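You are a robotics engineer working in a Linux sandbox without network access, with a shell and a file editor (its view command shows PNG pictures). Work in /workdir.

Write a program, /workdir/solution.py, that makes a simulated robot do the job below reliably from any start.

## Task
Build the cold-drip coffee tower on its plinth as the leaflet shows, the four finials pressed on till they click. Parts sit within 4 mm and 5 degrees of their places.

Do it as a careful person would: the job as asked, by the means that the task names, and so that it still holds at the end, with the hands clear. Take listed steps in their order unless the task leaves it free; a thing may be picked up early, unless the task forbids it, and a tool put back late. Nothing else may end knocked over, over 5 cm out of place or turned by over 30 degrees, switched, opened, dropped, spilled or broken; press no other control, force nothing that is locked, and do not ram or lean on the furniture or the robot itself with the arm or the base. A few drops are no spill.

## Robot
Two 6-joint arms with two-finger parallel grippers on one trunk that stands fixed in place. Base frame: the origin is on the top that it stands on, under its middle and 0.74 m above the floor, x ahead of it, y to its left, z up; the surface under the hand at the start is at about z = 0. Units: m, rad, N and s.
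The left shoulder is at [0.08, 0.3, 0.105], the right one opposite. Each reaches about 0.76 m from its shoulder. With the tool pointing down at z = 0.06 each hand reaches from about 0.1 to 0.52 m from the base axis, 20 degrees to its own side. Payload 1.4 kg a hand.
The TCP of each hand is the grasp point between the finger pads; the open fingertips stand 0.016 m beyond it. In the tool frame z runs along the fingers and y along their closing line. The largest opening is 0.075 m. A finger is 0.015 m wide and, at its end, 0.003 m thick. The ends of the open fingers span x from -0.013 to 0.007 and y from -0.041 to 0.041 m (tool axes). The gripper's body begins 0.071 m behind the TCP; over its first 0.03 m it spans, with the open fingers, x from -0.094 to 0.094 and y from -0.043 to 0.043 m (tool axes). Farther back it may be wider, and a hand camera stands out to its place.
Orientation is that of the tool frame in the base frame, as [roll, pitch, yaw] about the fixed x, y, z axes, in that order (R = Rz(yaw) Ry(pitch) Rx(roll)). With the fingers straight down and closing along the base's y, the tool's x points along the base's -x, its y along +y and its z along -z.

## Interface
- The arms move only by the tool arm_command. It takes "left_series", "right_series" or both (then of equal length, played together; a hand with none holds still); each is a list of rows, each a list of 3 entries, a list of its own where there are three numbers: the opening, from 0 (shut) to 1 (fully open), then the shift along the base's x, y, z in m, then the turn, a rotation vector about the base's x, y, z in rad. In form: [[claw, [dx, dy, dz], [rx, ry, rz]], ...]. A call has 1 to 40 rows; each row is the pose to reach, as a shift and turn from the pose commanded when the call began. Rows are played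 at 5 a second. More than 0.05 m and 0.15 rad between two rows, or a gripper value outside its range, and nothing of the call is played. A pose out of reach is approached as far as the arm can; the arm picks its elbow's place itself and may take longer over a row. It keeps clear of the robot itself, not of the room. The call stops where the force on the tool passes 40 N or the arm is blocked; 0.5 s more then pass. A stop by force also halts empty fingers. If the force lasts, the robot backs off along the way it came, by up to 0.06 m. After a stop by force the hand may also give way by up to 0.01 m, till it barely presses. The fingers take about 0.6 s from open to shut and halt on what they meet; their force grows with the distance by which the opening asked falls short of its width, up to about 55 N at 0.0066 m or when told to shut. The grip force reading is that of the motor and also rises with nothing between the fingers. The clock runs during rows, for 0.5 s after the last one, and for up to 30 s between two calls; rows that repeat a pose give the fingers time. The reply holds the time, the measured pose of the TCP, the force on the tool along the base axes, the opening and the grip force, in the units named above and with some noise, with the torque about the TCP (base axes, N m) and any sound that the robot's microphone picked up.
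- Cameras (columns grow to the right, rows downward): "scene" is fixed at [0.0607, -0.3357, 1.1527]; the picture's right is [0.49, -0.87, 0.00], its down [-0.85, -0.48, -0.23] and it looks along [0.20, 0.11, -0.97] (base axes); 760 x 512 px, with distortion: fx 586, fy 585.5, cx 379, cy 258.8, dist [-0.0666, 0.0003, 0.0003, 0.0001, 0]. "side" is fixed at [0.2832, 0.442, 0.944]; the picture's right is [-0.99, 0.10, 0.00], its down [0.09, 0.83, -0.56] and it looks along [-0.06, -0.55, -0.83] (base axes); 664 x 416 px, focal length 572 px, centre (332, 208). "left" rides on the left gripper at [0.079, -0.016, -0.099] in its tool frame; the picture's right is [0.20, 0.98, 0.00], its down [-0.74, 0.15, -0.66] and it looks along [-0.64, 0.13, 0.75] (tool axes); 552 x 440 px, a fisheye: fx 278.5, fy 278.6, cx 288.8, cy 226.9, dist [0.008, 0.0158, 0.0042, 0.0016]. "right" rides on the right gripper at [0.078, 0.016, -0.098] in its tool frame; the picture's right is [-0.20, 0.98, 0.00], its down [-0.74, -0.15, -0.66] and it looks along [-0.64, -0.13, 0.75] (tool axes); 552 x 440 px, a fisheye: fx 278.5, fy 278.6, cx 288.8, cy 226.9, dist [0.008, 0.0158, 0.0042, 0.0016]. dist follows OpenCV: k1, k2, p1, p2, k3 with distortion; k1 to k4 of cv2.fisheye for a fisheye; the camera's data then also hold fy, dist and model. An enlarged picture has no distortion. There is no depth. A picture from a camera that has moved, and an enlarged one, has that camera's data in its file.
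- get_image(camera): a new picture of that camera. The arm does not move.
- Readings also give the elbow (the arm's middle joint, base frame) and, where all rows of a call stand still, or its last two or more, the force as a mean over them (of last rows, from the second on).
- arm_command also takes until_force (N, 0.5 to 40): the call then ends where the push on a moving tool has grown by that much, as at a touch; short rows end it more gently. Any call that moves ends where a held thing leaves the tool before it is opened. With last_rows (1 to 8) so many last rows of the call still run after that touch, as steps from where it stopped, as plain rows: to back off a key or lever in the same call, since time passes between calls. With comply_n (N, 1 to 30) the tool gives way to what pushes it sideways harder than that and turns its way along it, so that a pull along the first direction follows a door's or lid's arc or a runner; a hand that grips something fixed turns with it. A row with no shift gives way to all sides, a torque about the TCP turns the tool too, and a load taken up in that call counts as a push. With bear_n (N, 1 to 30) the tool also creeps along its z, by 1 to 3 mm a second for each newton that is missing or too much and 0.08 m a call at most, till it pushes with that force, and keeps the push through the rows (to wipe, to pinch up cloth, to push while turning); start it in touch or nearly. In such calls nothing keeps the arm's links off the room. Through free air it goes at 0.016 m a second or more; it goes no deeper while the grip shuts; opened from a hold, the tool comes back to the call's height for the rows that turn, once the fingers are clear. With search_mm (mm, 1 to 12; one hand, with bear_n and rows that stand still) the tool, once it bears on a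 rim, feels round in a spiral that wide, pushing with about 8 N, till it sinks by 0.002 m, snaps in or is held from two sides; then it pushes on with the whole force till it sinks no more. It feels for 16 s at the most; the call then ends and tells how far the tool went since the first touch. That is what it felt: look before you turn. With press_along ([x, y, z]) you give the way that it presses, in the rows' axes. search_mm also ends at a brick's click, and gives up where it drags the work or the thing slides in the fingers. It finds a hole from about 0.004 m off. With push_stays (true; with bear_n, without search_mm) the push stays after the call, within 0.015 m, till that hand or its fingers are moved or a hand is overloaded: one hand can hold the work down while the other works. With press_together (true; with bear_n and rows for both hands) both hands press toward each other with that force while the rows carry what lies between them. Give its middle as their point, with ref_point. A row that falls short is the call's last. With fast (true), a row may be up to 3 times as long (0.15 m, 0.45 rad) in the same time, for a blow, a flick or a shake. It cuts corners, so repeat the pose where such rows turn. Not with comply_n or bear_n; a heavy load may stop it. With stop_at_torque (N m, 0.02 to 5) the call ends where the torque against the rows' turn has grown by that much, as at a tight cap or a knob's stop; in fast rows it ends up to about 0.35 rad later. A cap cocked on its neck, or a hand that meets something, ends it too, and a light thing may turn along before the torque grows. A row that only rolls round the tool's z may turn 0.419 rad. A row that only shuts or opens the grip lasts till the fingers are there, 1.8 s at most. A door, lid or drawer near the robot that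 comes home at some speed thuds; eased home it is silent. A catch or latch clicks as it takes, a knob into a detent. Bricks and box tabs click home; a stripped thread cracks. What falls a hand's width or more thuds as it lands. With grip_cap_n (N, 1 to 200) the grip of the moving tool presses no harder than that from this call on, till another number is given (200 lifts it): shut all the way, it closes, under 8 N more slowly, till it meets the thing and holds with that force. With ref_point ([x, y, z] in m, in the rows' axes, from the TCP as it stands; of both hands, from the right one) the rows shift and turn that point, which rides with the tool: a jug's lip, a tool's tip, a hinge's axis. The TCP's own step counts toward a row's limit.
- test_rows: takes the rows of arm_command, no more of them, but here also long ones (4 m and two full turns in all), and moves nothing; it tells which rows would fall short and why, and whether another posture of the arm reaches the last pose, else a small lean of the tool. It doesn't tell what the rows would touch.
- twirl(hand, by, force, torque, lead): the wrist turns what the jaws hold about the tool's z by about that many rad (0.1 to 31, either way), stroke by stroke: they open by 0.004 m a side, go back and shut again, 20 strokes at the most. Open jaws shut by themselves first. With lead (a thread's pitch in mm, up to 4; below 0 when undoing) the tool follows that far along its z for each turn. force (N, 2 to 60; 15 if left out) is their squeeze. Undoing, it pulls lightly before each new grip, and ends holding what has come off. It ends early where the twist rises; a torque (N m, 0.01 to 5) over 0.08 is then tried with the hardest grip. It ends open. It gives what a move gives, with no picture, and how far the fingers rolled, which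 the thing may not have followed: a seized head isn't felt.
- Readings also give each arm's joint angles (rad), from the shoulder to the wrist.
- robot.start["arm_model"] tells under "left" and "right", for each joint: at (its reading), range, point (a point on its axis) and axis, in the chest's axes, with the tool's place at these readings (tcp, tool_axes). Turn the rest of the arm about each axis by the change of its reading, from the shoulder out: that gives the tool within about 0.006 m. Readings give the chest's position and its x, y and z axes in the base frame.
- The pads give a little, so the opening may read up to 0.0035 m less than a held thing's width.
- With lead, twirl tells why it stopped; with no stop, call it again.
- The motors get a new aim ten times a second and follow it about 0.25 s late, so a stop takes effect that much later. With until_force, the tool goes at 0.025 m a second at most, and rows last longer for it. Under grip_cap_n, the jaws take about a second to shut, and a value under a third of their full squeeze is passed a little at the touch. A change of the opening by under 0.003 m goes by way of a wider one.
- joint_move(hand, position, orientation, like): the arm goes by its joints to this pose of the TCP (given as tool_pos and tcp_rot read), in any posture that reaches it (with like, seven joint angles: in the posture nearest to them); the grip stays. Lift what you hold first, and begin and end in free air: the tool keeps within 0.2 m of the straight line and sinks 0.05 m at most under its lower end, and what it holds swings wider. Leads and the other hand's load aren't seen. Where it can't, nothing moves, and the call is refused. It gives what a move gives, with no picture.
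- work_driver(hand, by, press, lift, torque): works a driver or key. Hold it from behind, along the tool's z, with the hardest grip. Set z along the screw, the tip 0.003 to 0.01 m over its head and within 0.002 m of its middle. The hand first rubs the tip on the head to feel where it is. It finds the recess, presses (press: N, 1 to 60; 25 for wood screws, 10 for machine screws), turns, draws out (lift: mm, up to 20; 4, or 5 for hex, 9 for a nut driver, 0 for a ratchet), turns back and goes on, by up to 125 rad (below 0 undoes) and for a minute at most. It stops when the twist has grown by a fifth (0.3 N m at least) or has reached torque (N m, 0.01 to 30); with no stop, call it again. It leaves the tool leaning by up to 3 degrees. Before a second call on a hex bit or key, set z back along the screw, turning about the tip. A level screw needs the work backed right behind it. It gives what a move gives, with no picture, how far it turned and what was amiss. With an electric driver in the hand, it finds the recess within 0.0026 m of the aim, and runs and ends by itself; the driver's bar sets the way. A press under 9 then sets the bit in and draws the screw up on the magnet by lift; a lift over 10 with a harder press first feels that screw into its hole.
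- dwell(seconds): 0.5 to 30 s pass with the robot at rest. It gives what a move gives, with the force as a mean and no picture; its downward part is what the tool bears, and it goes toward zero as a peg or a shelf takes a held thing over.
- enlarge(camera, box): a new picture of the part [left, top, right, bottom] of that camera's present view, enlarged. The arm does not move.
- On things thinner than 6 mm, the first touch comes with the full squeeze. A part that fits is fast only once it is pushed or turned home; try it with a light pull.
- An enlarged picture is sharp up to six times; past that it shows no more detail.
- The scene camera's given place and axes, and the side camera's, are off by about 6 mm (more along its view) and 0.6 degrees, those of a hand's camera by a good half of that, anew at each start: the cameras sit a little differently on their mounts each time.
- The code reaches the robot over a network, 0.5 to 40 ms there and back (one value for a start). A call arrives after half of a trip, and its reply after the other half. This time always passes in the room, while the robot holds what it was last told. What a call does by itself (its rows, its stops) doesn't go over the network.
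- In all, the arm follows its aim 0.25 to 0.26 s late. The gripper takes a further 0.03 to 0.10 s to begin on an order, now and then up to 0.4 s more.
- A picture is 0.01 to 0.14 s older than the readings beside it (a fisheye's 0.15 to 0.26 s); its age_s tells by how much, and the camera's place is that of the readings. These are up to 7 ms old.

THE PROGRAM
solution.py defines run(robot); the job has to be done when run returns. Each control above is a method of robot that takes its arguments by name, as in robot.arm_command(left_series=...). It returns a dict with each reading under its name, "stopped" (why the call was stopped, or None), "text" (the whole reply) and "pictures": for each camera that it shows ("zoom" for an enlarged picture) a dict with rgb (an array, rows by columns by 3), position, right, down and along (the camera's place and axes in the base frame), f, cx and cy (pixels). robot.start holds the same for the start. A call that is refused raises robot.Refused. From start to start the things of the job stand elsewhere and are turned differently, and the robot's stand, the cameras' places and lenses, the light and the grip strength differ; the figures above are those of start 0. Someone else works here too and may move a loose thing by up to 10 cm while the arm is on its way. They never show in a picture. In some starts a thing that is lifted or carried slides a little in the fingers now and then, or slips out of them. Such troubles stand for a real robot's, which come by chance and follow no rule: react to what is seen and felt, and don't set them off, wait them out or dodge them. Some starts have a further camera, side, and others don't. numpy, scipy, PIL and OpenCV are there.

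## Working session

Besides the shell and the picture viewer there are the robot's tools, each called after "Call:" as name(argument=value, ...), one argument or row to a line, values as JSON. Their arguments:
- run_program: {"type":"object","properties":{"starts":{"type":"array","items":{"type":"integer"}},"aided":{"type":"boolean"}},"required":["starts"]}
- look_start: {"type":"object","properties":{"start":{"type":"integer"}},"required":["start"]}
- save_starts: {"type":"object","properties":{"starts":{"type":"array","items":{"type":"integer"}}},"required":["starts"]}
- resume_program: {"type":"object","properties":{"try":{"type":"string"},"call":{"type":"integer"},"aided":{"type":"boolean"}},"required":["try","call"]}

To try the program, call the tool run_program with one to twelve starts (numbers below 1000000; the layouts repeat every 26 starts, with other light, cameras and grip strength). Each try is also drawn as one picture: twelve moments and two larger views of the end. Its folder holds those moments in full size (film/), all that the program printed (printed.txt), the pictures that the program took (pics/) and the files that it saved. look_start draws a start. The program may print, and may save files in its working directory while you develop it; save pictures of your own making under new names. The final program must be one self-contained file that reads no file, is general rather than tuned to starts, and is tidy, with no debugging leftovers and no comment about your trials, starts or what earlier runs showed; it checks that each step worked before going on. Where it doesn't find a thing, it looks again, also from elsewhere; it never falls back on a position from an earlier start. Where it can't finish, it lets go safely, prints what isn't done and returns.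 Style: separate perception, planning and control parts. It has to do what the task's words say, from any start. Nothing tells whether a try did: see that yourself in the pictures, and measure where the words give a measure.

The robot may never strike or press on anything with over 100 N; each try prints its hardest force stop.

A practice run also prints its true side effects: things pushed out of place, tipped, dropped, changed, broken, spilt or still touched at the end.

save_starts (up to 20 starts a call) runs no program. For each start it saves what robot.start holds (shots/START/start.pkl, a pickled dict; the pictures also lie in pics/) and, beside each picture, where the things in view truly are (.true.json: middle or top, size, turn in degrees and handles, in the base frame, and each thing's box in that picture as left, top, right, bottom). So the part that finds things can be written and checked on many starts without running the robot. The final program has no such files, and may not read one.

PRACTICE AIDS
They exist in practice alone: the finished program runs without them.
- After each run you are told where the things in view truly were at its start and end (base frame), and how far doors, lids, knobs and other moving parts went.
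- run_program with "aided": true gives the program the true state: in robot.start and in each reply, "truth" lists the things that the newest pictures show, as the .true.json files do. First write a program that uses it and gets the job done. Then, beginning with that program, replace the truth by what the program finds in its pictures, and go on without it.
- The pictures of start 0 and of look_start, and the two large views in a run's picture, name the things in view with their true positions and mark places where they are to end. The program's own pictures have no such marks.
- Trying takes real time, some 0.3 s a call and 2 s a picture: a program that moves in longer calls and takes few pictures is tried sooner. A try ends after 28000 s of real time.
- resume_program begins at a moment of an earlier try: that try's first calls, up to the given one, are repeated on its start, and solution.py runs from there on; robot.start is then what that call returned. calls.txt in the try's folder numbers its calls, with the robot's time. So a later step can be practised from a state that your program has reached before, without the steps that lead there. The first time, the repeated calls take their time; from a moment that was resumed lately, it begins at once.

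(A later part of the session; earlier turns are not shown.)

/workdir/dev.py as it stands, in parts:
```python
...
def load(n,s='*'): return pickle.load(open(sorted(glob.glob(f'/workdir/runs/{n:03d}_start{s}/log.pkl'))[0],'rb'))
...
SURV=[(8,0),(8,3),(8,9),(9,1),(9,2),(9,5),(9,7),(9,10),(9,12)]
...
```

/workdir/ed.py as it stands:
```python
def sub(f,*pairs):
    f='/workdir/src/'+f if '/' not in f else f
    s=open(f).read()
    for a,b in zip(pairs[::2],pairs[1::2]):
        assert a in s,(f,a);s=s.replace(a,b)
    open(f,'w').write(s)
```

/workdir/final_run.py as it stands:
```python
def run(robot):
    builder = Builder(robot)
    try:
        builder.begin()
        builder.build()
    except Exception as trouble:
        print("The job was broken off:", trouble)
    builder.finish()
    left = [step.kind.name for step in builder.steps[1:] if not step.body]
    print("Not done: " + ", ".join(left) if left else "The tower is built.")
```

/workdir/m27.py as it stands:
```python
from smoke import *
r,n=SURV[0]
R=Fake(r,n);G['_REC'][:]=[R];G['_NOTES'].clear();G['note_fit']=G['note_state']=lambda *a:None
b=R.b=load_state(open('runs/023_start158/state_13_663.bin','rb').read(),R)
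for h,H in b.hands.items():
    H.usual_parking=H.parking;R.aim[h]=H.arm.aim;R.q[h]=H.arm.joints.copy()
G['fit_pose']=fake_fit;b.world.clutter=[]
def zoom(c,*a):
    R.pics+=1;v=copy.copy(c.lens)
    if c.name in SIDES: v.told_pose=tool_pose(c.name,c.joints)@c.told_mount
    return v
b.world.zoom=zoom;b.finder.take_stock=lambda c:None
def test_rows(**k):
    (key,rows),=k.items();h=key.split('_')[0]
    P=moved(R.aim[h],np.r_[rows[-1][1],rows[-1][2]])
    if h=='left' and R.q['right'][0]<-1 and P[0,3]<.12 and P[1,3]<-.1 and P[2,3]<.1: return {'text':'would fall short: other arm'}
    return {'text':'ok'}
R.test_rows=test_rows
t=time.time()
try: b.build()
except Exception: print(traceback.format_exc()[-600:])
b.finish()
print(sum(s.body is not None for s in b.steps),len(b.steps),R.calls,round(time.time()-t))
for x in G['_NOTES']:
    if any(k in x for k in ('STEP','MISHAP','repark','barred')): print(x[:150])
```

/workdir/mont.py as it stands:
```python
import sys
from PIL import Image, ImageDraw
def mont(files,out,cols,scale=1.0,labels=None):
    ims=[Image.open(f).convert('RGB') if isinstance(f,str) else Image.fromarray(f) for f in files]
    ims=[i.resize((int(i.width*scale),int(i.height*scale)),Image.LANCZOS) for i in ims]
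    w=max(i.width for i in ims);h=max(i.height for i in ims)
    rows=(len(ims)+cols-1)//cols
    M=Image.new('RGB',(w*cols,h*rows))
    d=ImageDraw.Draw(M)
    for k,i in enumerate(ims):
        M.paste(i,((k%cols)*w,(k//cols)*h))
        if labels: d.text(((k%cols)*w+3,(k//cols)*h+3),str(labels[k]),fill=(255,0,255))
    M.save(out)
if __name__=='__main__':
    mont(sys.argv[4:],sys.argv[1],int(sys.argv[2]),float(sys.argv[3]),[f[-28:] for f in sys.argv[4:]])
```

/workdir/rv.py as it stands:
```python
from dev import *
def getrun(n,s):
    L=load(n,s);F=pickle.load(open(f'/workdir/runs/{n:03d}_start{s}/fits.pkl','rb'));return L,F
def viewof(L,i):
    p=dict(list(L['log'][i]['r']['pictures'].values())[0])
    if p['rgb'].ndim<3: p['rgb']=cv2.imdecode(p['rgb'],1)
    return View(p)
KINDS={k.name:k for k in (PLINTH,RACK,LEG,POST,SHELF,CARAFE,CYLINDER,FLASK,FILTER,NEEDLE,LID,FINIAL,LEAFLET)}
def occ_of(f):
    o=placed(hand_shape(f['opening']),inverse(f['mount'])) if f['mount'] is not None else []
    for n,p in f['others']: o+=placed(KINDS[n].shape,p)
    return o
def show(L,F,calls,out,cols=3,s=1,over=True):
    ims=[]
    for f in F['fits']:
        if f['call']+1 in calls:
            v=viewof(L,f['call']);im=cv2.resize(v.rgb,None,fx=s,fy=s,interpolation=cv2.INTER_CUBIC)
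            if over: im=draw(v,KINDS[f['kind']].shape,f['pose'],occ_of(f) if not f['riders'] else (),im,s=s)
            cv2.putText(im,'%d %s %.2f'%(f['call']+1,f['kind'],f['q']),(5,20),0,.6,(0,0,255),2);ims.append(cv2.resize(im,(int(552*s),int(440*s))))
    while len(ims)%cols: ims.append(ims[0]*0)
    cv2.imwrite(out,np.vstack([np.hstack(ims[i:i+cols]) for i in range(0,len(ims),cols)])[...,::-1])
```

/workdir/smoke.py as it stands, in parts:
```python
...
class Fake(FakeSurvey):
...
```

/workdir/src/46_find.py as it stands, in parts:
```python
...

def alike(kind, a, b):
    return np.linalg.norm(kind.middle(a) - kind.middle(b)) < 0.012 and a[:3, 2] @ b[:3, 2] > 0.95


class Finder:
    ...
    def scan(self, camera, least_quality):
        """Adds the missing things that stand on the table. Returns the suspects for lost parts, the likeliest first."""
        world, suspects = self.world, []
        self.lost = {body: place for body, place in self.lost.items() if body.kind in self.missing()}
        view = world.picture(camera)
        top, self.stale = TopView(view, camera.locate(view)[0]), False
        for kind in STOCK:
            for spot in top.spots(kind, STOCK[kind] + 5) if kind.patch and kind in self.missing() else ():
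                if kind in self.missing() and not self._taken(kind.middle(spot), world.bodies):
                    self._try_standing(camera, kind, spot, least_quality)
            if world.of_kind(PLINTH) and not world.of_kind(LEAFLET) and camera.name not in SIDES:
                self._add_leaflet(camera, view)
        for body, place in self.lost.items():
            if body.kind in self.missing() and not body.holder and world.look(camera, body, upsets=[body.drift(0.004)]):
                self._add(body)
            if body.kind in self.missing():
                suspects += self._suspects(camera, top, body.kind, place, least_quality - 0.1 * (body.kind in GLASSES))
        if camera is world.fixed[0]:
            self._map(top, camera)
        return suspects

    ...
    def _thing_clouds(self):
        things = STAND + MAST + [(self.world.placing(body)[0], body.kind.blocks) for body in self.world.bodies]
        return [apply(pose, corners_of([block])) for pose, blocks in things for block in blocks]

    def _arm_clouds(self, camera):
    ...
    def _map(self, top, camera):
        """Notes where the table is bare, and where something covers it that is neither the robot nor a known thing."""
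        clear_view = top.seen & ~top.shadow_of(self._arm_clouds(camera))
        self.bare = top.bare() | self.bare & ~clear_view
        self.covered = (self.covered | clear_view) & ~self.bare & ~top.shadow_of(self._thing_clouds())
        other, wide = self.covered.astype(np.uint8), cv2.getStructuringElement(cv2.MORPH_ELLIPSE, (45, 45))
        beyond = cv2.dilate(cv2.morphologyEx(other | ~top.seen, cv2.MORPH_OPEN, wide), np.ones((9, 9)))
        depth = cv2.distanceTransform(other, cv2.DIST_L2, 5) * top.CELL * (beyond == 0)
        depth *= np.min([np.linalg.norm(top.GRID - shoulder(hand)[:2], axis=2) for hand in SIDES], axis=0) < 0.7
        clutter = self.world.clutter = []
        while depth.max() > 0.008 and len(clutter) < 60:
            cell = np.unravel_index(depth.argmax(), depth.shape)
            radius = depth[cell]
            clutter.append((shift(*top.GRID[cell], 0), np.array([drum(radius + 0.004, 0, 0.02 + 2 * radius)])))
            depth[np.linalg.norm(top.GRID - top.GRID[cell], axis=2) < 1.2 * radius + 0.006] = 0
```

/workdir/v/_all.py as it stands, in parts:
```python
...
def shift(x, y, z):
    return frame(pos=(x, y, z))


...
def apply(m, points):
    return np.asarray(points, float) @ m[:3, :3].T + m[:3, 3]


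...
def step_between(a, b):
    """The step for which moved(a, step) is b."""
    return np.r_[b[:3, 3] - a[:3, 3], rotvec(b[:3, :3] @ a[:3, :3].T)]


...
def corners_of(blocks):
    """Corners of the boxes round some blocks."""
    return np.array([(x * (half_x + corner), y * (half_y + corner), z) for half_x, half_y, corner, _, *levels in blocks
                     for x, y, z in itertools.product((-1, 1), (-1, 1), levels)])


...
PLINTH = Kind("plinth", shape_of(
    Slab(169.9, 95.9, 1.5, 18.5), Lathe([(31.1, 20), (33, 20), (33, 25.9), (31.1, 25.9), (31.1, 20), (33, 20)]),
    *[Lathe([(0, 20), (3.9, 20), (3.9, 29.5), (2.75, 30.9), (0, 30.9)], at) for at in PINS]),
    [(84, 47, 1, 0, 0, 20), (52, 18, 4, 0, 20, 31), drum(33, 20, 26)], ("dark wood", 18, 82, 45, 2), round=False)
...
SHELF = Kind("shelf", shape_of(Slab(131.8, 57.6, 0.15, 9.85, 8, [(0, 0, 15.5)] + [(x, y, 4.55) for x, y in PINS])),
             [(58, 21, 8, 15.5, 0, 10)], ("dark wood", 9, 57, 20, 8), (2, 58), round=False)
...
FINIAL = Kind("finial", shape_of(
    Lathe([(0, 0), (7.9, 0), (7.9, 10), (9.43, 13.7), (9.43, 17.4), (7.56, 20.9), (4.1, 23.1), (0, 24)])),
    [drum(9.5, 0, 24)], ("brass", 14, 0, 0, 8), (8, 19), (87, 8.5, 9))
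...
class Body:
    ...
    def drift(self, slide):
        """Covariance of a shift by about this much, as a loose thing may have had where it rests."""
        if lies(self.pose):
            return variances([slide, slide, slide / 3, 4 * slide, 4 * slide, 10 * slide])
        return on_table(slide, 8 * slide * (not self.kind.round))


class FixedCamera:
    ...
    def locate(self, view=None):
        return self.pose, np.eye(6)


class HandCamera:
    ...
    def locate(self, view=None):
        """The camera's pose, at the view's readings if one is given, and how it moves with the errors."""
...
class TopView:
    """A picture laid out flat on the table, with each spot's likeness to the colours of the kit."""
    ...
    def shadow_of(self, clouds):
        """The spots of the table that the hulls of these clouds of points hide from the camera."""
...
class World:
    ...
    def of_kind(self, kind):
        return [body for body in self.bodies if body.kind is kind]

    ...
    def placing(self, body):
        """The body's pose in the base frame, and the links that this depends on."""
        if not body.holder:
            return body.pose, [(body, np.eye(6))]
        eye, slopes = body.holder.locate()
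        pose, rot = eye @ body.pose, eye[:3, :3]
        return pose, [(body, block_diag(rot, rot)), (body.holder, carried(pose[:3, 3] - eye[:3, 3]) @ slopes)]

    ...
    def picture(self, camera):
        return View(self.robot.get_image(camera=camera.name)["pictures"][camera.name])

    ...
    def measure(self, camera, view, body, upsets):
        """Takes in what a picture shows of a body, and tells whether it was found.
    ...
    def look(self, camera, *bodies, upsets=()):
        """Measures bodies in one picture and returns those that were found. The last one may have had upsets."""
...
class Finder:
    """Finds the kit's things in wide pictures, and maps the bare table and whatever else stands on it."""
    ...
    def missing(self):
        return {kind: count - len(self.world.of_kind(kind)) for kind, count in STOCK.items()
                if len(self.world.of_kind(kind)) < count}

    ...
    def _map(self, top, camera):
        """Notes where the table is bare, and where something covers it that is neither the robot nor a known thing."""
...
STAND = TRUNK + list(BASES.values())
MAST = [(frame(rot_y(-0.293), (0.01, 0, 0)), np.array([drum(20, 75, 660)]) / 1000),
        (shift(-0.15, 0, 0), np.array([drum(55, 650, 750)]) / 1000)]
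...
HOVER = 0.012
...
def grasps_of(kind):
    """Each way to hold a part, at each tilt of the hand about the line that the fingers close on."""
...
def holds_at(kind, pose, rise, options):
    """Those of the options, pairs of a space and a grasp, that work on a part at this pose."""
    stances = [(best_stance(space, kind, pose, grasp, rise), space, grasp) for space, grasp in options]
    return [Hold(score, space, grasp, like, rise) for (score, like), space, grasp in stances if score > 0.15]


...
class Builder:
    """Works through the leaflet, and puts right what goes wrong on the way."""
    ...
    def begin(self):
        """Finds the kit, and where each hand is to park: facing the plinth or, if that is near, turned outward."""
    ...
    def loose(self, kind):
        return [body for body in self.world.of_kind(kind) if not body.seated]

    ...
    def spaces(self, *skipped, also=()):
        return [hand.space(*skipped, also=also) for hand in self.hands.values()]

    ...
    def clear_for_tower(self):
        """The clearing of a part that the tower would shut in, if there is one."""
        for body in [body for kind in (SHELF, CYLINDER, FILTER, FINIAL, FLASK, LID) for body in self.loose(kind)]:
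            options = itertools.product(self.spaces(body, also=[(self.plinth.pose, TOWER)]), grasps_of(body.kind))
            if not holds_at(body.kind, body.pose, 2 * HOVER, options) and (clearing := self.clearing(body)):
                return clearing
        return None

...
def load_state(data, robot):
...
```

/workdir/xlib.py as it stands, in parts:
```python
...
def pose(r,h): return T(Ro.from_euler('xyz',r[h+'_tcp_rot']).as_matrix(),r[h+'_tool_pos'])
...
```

View /workdir/v/hid.png

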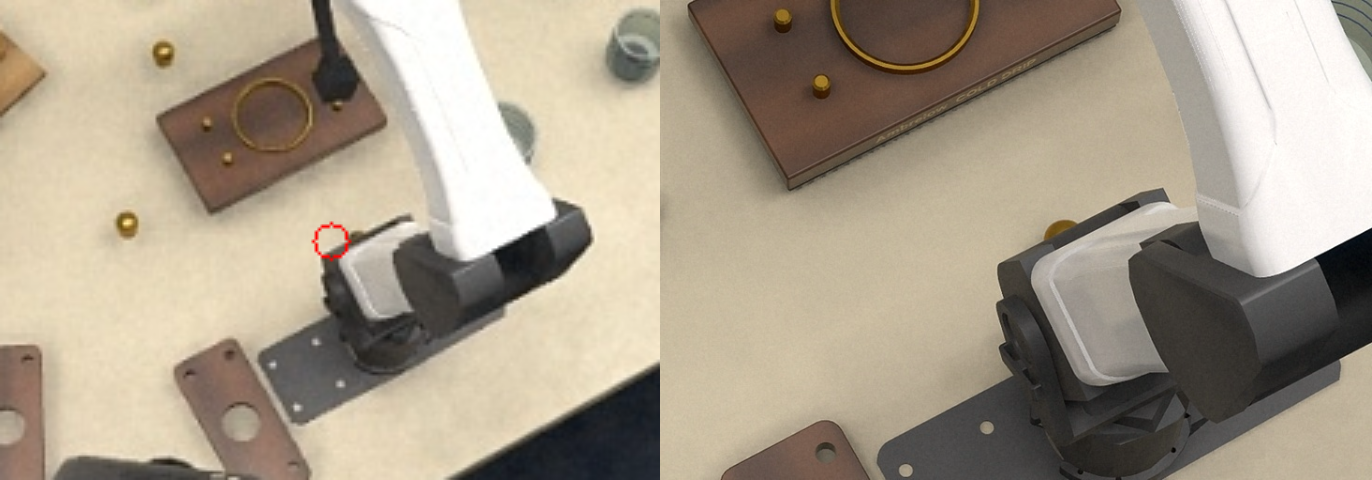

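```bash
cd /workdir && python - <<'E'
from ed import sub
sub('src/46_find.py',
"""        view = world.picture(camera)
        top, self.stale""","""        if camera in world.fixed[1:]:
            world.look(camera, *world.of_kind(PLINTH))
        view = world.picture(camera)
        top, self.stale""")
E
cat > m37.py <<'E'
from rv import *
import dev
G=dev.__dict__
class R: log=[]
G['_REC'][:]=[R]
G['note_fit']=lambda w,c,v,b,f,p:print('   fit',c.name,b.kind.name,round(f.quality,2),len(f.points),(step_between(p,f.pose)*1000).round(1))
for f,run,n,call in (('runs/023_start158/state_01_55.bin',23,158,53),('runs/023_start154/state_01_48.bin',23,154,43)):
    b=load_state(open(f,'rb').read(),R());w=b.world;L=load(run,n);cam=w.fixed[1]
    view=viewof(L,call);w.zoom=lambda *a:view;print(L['log'][call]['args'])
    print([x.pose[:2,3].round(3).tolist() for x in w.of_kind(FINIAL)])
    print(len(w.look(cam,b.plinth)),[x.pose[:2,3].round(3).tolist() for x in w.of_kind(FINIAL)])
    if n==158:
        c=b.clear_for_tower();print(c and (c[0].kind.name,c[0].pose[:2,3],c[1].score))
        print([ (round(s.score,2)) for s in holds_at(SHELF,b.loose(SHELF)[0].pose,2*HOVER,itertools.product(b.spaces(b.loose(SHELF)[0]),grasps_of(SHELF)))][:5])
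        v=viewof(L,38-1) if 0 else None
E
python m37.py 2>&1 | tail -12 | cut -c1-300; (python smoke.py 3 > v/sm3.txt 2>&1 & python smoke.py 10 > v/sm10.txt 2>&1; wait); cat v/sm3.txt v/sm10.txt | cut -c1-300
```

```text
{'camera': 'side'}
[[0.235, -0.165], [0.348, -0.812], [0.359, -0.264], [0.14, -0.306]]
   fit side plinth 0.7 927 [  6.8 -11.6  12.8   5.2   1.3  -3.3]
1 [[0.237, -0.161], [0.351, -0.807], [0.361, -0.258], [0.132, -0.319]]
('finial', array([ 0.1316, -0.3194]), np.float64(0.1387696537191238))
[np.float64(0.26), np.float64(0.6), np.float64(0.8), np.float64(0.49), np.float64(0.3)]
{'camera': 'side'}
[[0.38, -0.509], [0.367, -0.604], [0.05, -0.702], [0.359, -0.61]]
   fit side plinth 0.82 935 [-0.6  4.8  0.3 -2.9  4.6  8.2]
1 [[0.377, -0.51], [0.364, -0.606], [0.047, -0.702], [0.363, -0.607]]
3 missing ['shelf'] plinth [0.21 0.1 ] 22s
 done 21 calls 360 pics 364 sim 804 cpu 85 noview 8
   r:0.9/8 l:1.16/8 l:0.98/16 l:1.07/16 l:0.99/16 l:0.92/8 r:1.08/24 r:0.37/30 l:0.98/30 l:0.89/36 l:1.03/30 l:0.92/36 l:0.48/30 r:0.71/30 r:0.63/36 l:0.71/30 l:0.65/42 r:0.87/42 l:0.69/56 l:0.62/42
10 missing [] plinth [0.26 0.04] 9s
 done 21 calls 359 pics 394 sim 767 cpu 83 noview 0
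   r:1.19/8 l:1.07/16 l:0.96/24 l:1.07/24 l:1.02/8 l:0.92/16 r:1.07/24 r:0.38/24 l:1.03/30 l:0.91/36 l:1.03/30 l:0.96/30 l:0.54/36 l:0.71/30 r:0.66/30 l:0.7/30 l:0.67/36 r:0.98/36 l:0.93/48 l:(array([/0.357,! r:0.63/42
```

```bash
cd /workdir && cat > m38.py <<'E'
from smoke import *
r,n=[x for x in SURV if x[1]==3][0]
for patch in (0,1):
    R=Fake(r,n);G['_REC'][:]=[R];G['_NOTES'].clear();G['note_fit']=G['note_state']=lambda *a:None
    if patch: Finder._known=lambda *a:False;G['MAST']=[]
    b=R.b=Builder(R);b.hiding_places=lambda:[];b.world.fixed=b.world.fixed[:1];b.begin()
    print(patch,[k.name for k in b.finder.missing()],len(b.world.clutter),[x for x in G['_NOTES'] if 'twin' in x])
w=b.world;cam=w.fixed[0];v=w.picture(cam);f=w.of_kind(FINIAL)[0]
f.pose=shift(3,0,0)@f.pose;print('out of view ->',w.measure(cam,v,f,[f.drift(.008)]))
f.pose=shift(-3,0,3)@f.pose;print('behind ->',w.measure(cam,v,f,[f.drift(.008)]))
E
python m38.py 2>&1 | tail -5 | cut -c1-250; python m27.py 2>&1 | tail -12 | cut -c1-120
sed -i 's/;b.world.clutter=\[\]$//' m27.py; python m27.py 2>&1 | tail -14 | cut -c1-120
```

```text
0 ['shelf'] 35 []
1 ['shelf'] 31 []
out of view -> False
behind -> False
21 21 153 33
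0 STEP shelf right 0.13 0 0.053 (array([ 0.276, -0.563]), np.False_) 
13 STEP shelf right 0.56 36 0.053 True 
29 STEP finial right 0.7 30 0.019 True 
45 STEP finial right 0.68 36 0.019 True 
61 STEP finial right 0.6 42 0.019 True 
80 STEP finial right 0.71 36 0.019 True 
97 STEP water flask right 0.7 42 0.057 True 
112 STEP valve needle right 0.84 56 0.008 True 
129 STEP lid right 0.58 48 0.022 True 
21 21 160 41
6   barred left [-1.35  0.87  1.17  1.14  0.53 -1.24]
6   repark 0
7 STEP shelf left 0.05 20 0.0153 (array([0.168, 0.058]), np.False_) 
20 STEP shelf right 0.41 30 0.053 True 
36 STEP finial right 0.7 30 0.019 True 
52 STEP finial right 0.68 36 0.019 True 
68 STEP finial right 0.6 42 0.019 True 
87 STEP finial right 0.71 36 0.019 True 
104 STEP water flask right 0.7 42 0.057 True 
119 STEP valve needle right 0.84 56 0.008 True 
136 STEP lid right 0.58 48 0.022 True 
```

```bash
cd /workdir && cat > m39.py <<'E'
from rv import *
import dev,glob
G=dev.__dict__;M=G['MAST']
class R: log=[]
for f in sorted(glob.glob('runs/02[23]_start*/state_01_*.bin')):
    run,n=int(f[5:8]),int(f.split('start')[1][:3]);last=int(f.split('_')[-1][:-4])
    b=load_state(open(f,'rb').read(),R());w=b.world;L=load(run,n);cam=w.fixed[0];old=list(w.clutter)
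    i=[j for j in range(last) if L['log'][j]['args']=={'camera':'scene'}][-1]
    top=TopView(viewof(L,i),cam.locate()[0]);out=[]
    cov,bare=b.finder.covered,b.finder.bare
    for m in ([],M):
        G['MAST']=m;b.finder.covered,b.finder.bare=cov.copy(),bare.copy();b.finder._map(top,cam)
        out.append({(*(p[:2,3]*1000).round().astype(int).tolist(),int(bl[0,2]*1000)) for p,bl in w.clutter})
    print(n,'gone',sorted(out[0]-out[1])[:5],'new',sorted(out[1]-out[0])[:5])
    del L
E
python m39.py 2>&1 | cut -c1-230
```

```text
133 gone [(-126, 289, 19), (-90, 73, 25)] new [(-165, 235, 58), (-165, 337, 58), (-165, 409, 58), (-132, 172, 25)]
137 gone [] new [(-231, 274, 45), (-195, 229, 31), (-168, 199, 21), (-150, 178, 16)]
140 gone [(-300, 250, 18)] new [(-300, 202, 49), (-246, 169, 30), (-213, 145, 20), (-192, 130, 14)]
142 gone [] new []
143 gone [] new [(-300, 85, 37), (-300, 133, 37), (-300, 181, 37), (-300, 229, 37), (-300, 277, 34)]
144 gone [(-48, 91, 16), (669, 409, 12)] new [(-300, 169, 19), (-75, 472, 13), (-54, 214, 13), (-51, 307, 12), (-48, 259, 13)]
145 gone [] new []
146 gone [] new []
147 gone [(-48, 88, 13)] new [(-300, 220, 12), (-129, 331, 70), (-99, 250, 41), (-78, 199, 21), (-69, 172, 12)]
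149 gone [] new [(-165, 196, 13), (-108, 196, 46)]
150 gone [(-300, 436, 35), (-300, 481, 16)] new [(-300, 364, 67), (-300, 448, 29), (-300, 487, 13), (-240, 304, 39), (-207, 265, 27)]
151 gone [(-102, 211, 39), (-51, 85, 12)] new [(-90, 337, 21), (-90, 367, 21), (-90, 397, 21), (-87, 205, 25), (-87, 238, 25)]
152 gone [] new [(-300, 208, 12), (-117, 274, 46), (-93, 220, 29), (-78, 184, 18)]
153 gone [] new [(-111, 247, 44), (-90, 196, 25), (-75, 163, 13)]
154 gone [(-87, -113, 31)] new [(-93, -158, 37), (-93, -68, 31), (-90, -110, 34)]
155 gone [] new [(-210, 271, 47), (-171, 223, 32), (-147, 190, 20), (-129, 169, 13)]
156 gone [(-42, 91, 13), (-42, 109, 13)] new [(-300, 262, 16), (-195, 379, 14), (-117, 358, 64), (-93, 283, 39), (-78, 232, 25)]
157 gone [(-111, 79, 40)] new [(-105, 397, 37), (-102, 340, 31), (-99, 139, 28), (-99, 175, 28), (-99, 211, 28)]
158 gone [(-45, -101, 36), (3, -101, 34), (42, -83, 19)] new [(-75, -152, 13), (-75, 106, 13)]
160 gone [(36, 127, 12), (36, 169, 13)] new [(-66, 352, 13)]
161 gone [(-159, 253, 14)] new [(-246, 445, 32), (-231, 403, 26), (-210, 340, 28), (-210, 376, 18), (-201, 295, 37)]
162 gone [] new [(-84, 112, 23)]
164 gone [] new []
165 gone [(-300, 280, 51), (-264, 226, 34), (-252, 331, 21), (-228, 199, 33), (-219, 262, 16)] new [(-234, 340, 13), (-234, 388, 13)]
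```

```bash
cd /workdir && python - <<'E'
from ed import sub
sub('src/46_find.py',
"""        things = STAND + MAST + [(self.world.placing(body)[0], body.kind.blocks) for body in self.world.bodies]
        return [apply(pose, corners_of([block])) for pose, blocks in things for block in blocks]
""","""        return clouds_of(STAND + [(self.world.placing(body)[0], body.kind.blocks) for body in self.world.bodies])
""",
"""        depth = cv2.distanceTransform(other, cv2.DIST_L2, 5) * top.CELL * (beyond == 0)
""","""        depth = cv2.distanceTransform(other & ~top.shadow_of(clouds_of(MAST)), cv2.DIST_L2, 5)
        depth *= top.CELL * (beyond == 0)
""",
"""def alike(kind, a, b):""",'''def clouds_of(things):
    return [apply(pose, corners_of([block])) for pose, blocks in things for block in blocks]


def alike(kind, a, b):''')
E
python m39.py 2>&1 | cut -c1-200; cat mkfinal.py
```

```text
133 gone [(-90, 73, 25)] new []
137 gone [] new []
140 gone [] new []
142 gone [] new []
143 gone [] new []
144 gone [(-48, 91, 16)] new []
145 gone [] new []
146 gone [] new []
147 gone [(-48, 88, 13)] new []
149 gone [] new []
150 gone [] new []
151 gone [(-102, 211, 39), (-51, 85, 12)] new [(-87, 205, 25)]
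152 gone [] new []
153 gone [] new []
154 gone [] new []
155 gone [] new []
156 gone [(-42, 91, 13), (-42, 109, 13)] new []
157 gone [(-111, 79, 40)] new []
158 gone [(-45, -101, 36), (3, -101, 33), (42, -83, 18)] new []
160 gone [(36, 127, 12), (36, 169, 13)] new []
161 gone [] new []
162 gone [] new []
164 gone [] new []
165 gone [(-300, 280, 51), (-264, 226, 34), (-252, 331, 21), (-228, 199, 33), (-219, 262, 16)] new [(-234, 340, 13)]
import glob,re,ast,subprocess
txt='\n\n\n'.join(open(f).read().strip('\n') for f in sorted(glob.glob('src/*.py'))+['final_run.py'])+'\n'
L=[l for l in txt.split('\n') if not re.match(r'\s*(if .*: )?note\w*\(',l)]
txt='\n'.join(L);assert 'note' not in re.sub(r'[Nn]otes ','',txt),[l for l in L if 'note' in l]
ast.parse(txt);open('solution.py','w').write(txt)
print(len(L),'lines; long:',[i+1 for i,l in enumerate(L) if len(l)>120])
names={n.name for n in ast.walk(ast.parse(txt)) if isinstance(n,(ast.FunctionDef,ast.ClassDef))}|set(re.findall(r'^([A-Z_]+) =',txt,re.M))
print('unused:',[n for n in names if len(re.findall(r'\b'+n+r'\b',txt))<2 and not n.startswith('__')])
```

```bash
cd /workdir && cp -r src src_v24
(python smoke.py 12 > v/sm12.txt 2>&1 & python smoke.py 2 > v/sm2.txt 2>&1; wait); cat v/sm12.txt v/sm2.txt | cut -c1-330
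python mkfinal.py; python -m pyflakes solution.py 2>&1 | head; grep -nE "open\(|print\(|pickle|truth|#" solution.py | cut -c1-130; head -14 solution.py; python -c "import solution; print('ok')"
```

```text
12 missing ['carafe', 'lid'] plinth [ 0.27 -0.41] 31s
 done 21 calls 346 pics 368 sim 767 cpu 87 noview 0
   r:0.61/10 r:1.12/16 r:1.04/8 r:1.13/8 r:1.07/8 r:0.92/16 r:1.08/24 r:0.37/30 r:1.03/30 r:0.98/30 r:1.03/30 r:0.99/36 r:0.46/36 r:0.71/30 r:0.69/30 r:0.69/30 r:0.38/48 r:0.81/42 r:0.89/56 r:0.63/42
2 missing ['coffee cylinder', 'water flask', 'finial'] plinth [ 0.27 -0.31] 45s
 done 21 calls 381 pics 394 sim 868 cpu 127 noview 0
   r:1.13/8 r:1.07/24 r:1.04/16 r:1.06/24 r:1.02/24 r:0.64/8 r:1.07/24 r:0.37/24 r:1.02/30 r:1.0/36 r:1.03/30 r:1.0/36 s:0.42/,! r:0.53/36 r:0.7/30 r:0.69/36 r:0.7/30 f:0.019/(array([0.168,! r:0.68/36 r:0.35/36 r:0.88/56 r:0.36/48
2542 lines; long: []
unused: []
python3.13: No module named pyflakes
16:# ---------------------------------------------------------------- geometry
119:# ---------------------------------------------------------------- solids and their outlines
296:# ---------------------------------------------------------------- the kit
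421:# ---------------------------------------------------------------- perception: pictures and outline fitting
612:# ---------------------------------------------------------------- the robot's build
726:# ---------------------------------------------------------------- perception: one joint estimate of robot and things
891:# ---------------------------------------------------------------- perception: spotting things on the table by colour
979:# ---------------------------------------------------------------- perception: keeping track of the things
1154:# ---------------------------------------------------------------- perception: finding what is missing
1389:# ---------------------------------------------------------------- planning: free space, grasps and paths
1646:# ---------------------------------------------------------------- planning: the leaflet's steps
1728:# ---------------------------------------------------------------- control: moving one arm
1909:# ---------------------------------------------------------------- control: what one hand can do
2239:# ---------------------------------------------------------------- the job
2538:        print("The job was broken off:", trouble)
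2541:    print("Not done: " + ", ".join(left) if left else "The tower is built.")
"""Builds the cold-drip coffee tower on its plinth, step by step as the leaflet shows."""

import itertools
from collections import Counter
from contextlib import suppress
from dataclasses import dataclass, replace

import cv2
import numpy as np
from scipy.linalg import block_diag
from scipy.sparse.csgraph import dijkstra
from scipy.spatial import ConvexHull
from scipy.spatial.transform import Rotation

ok
```

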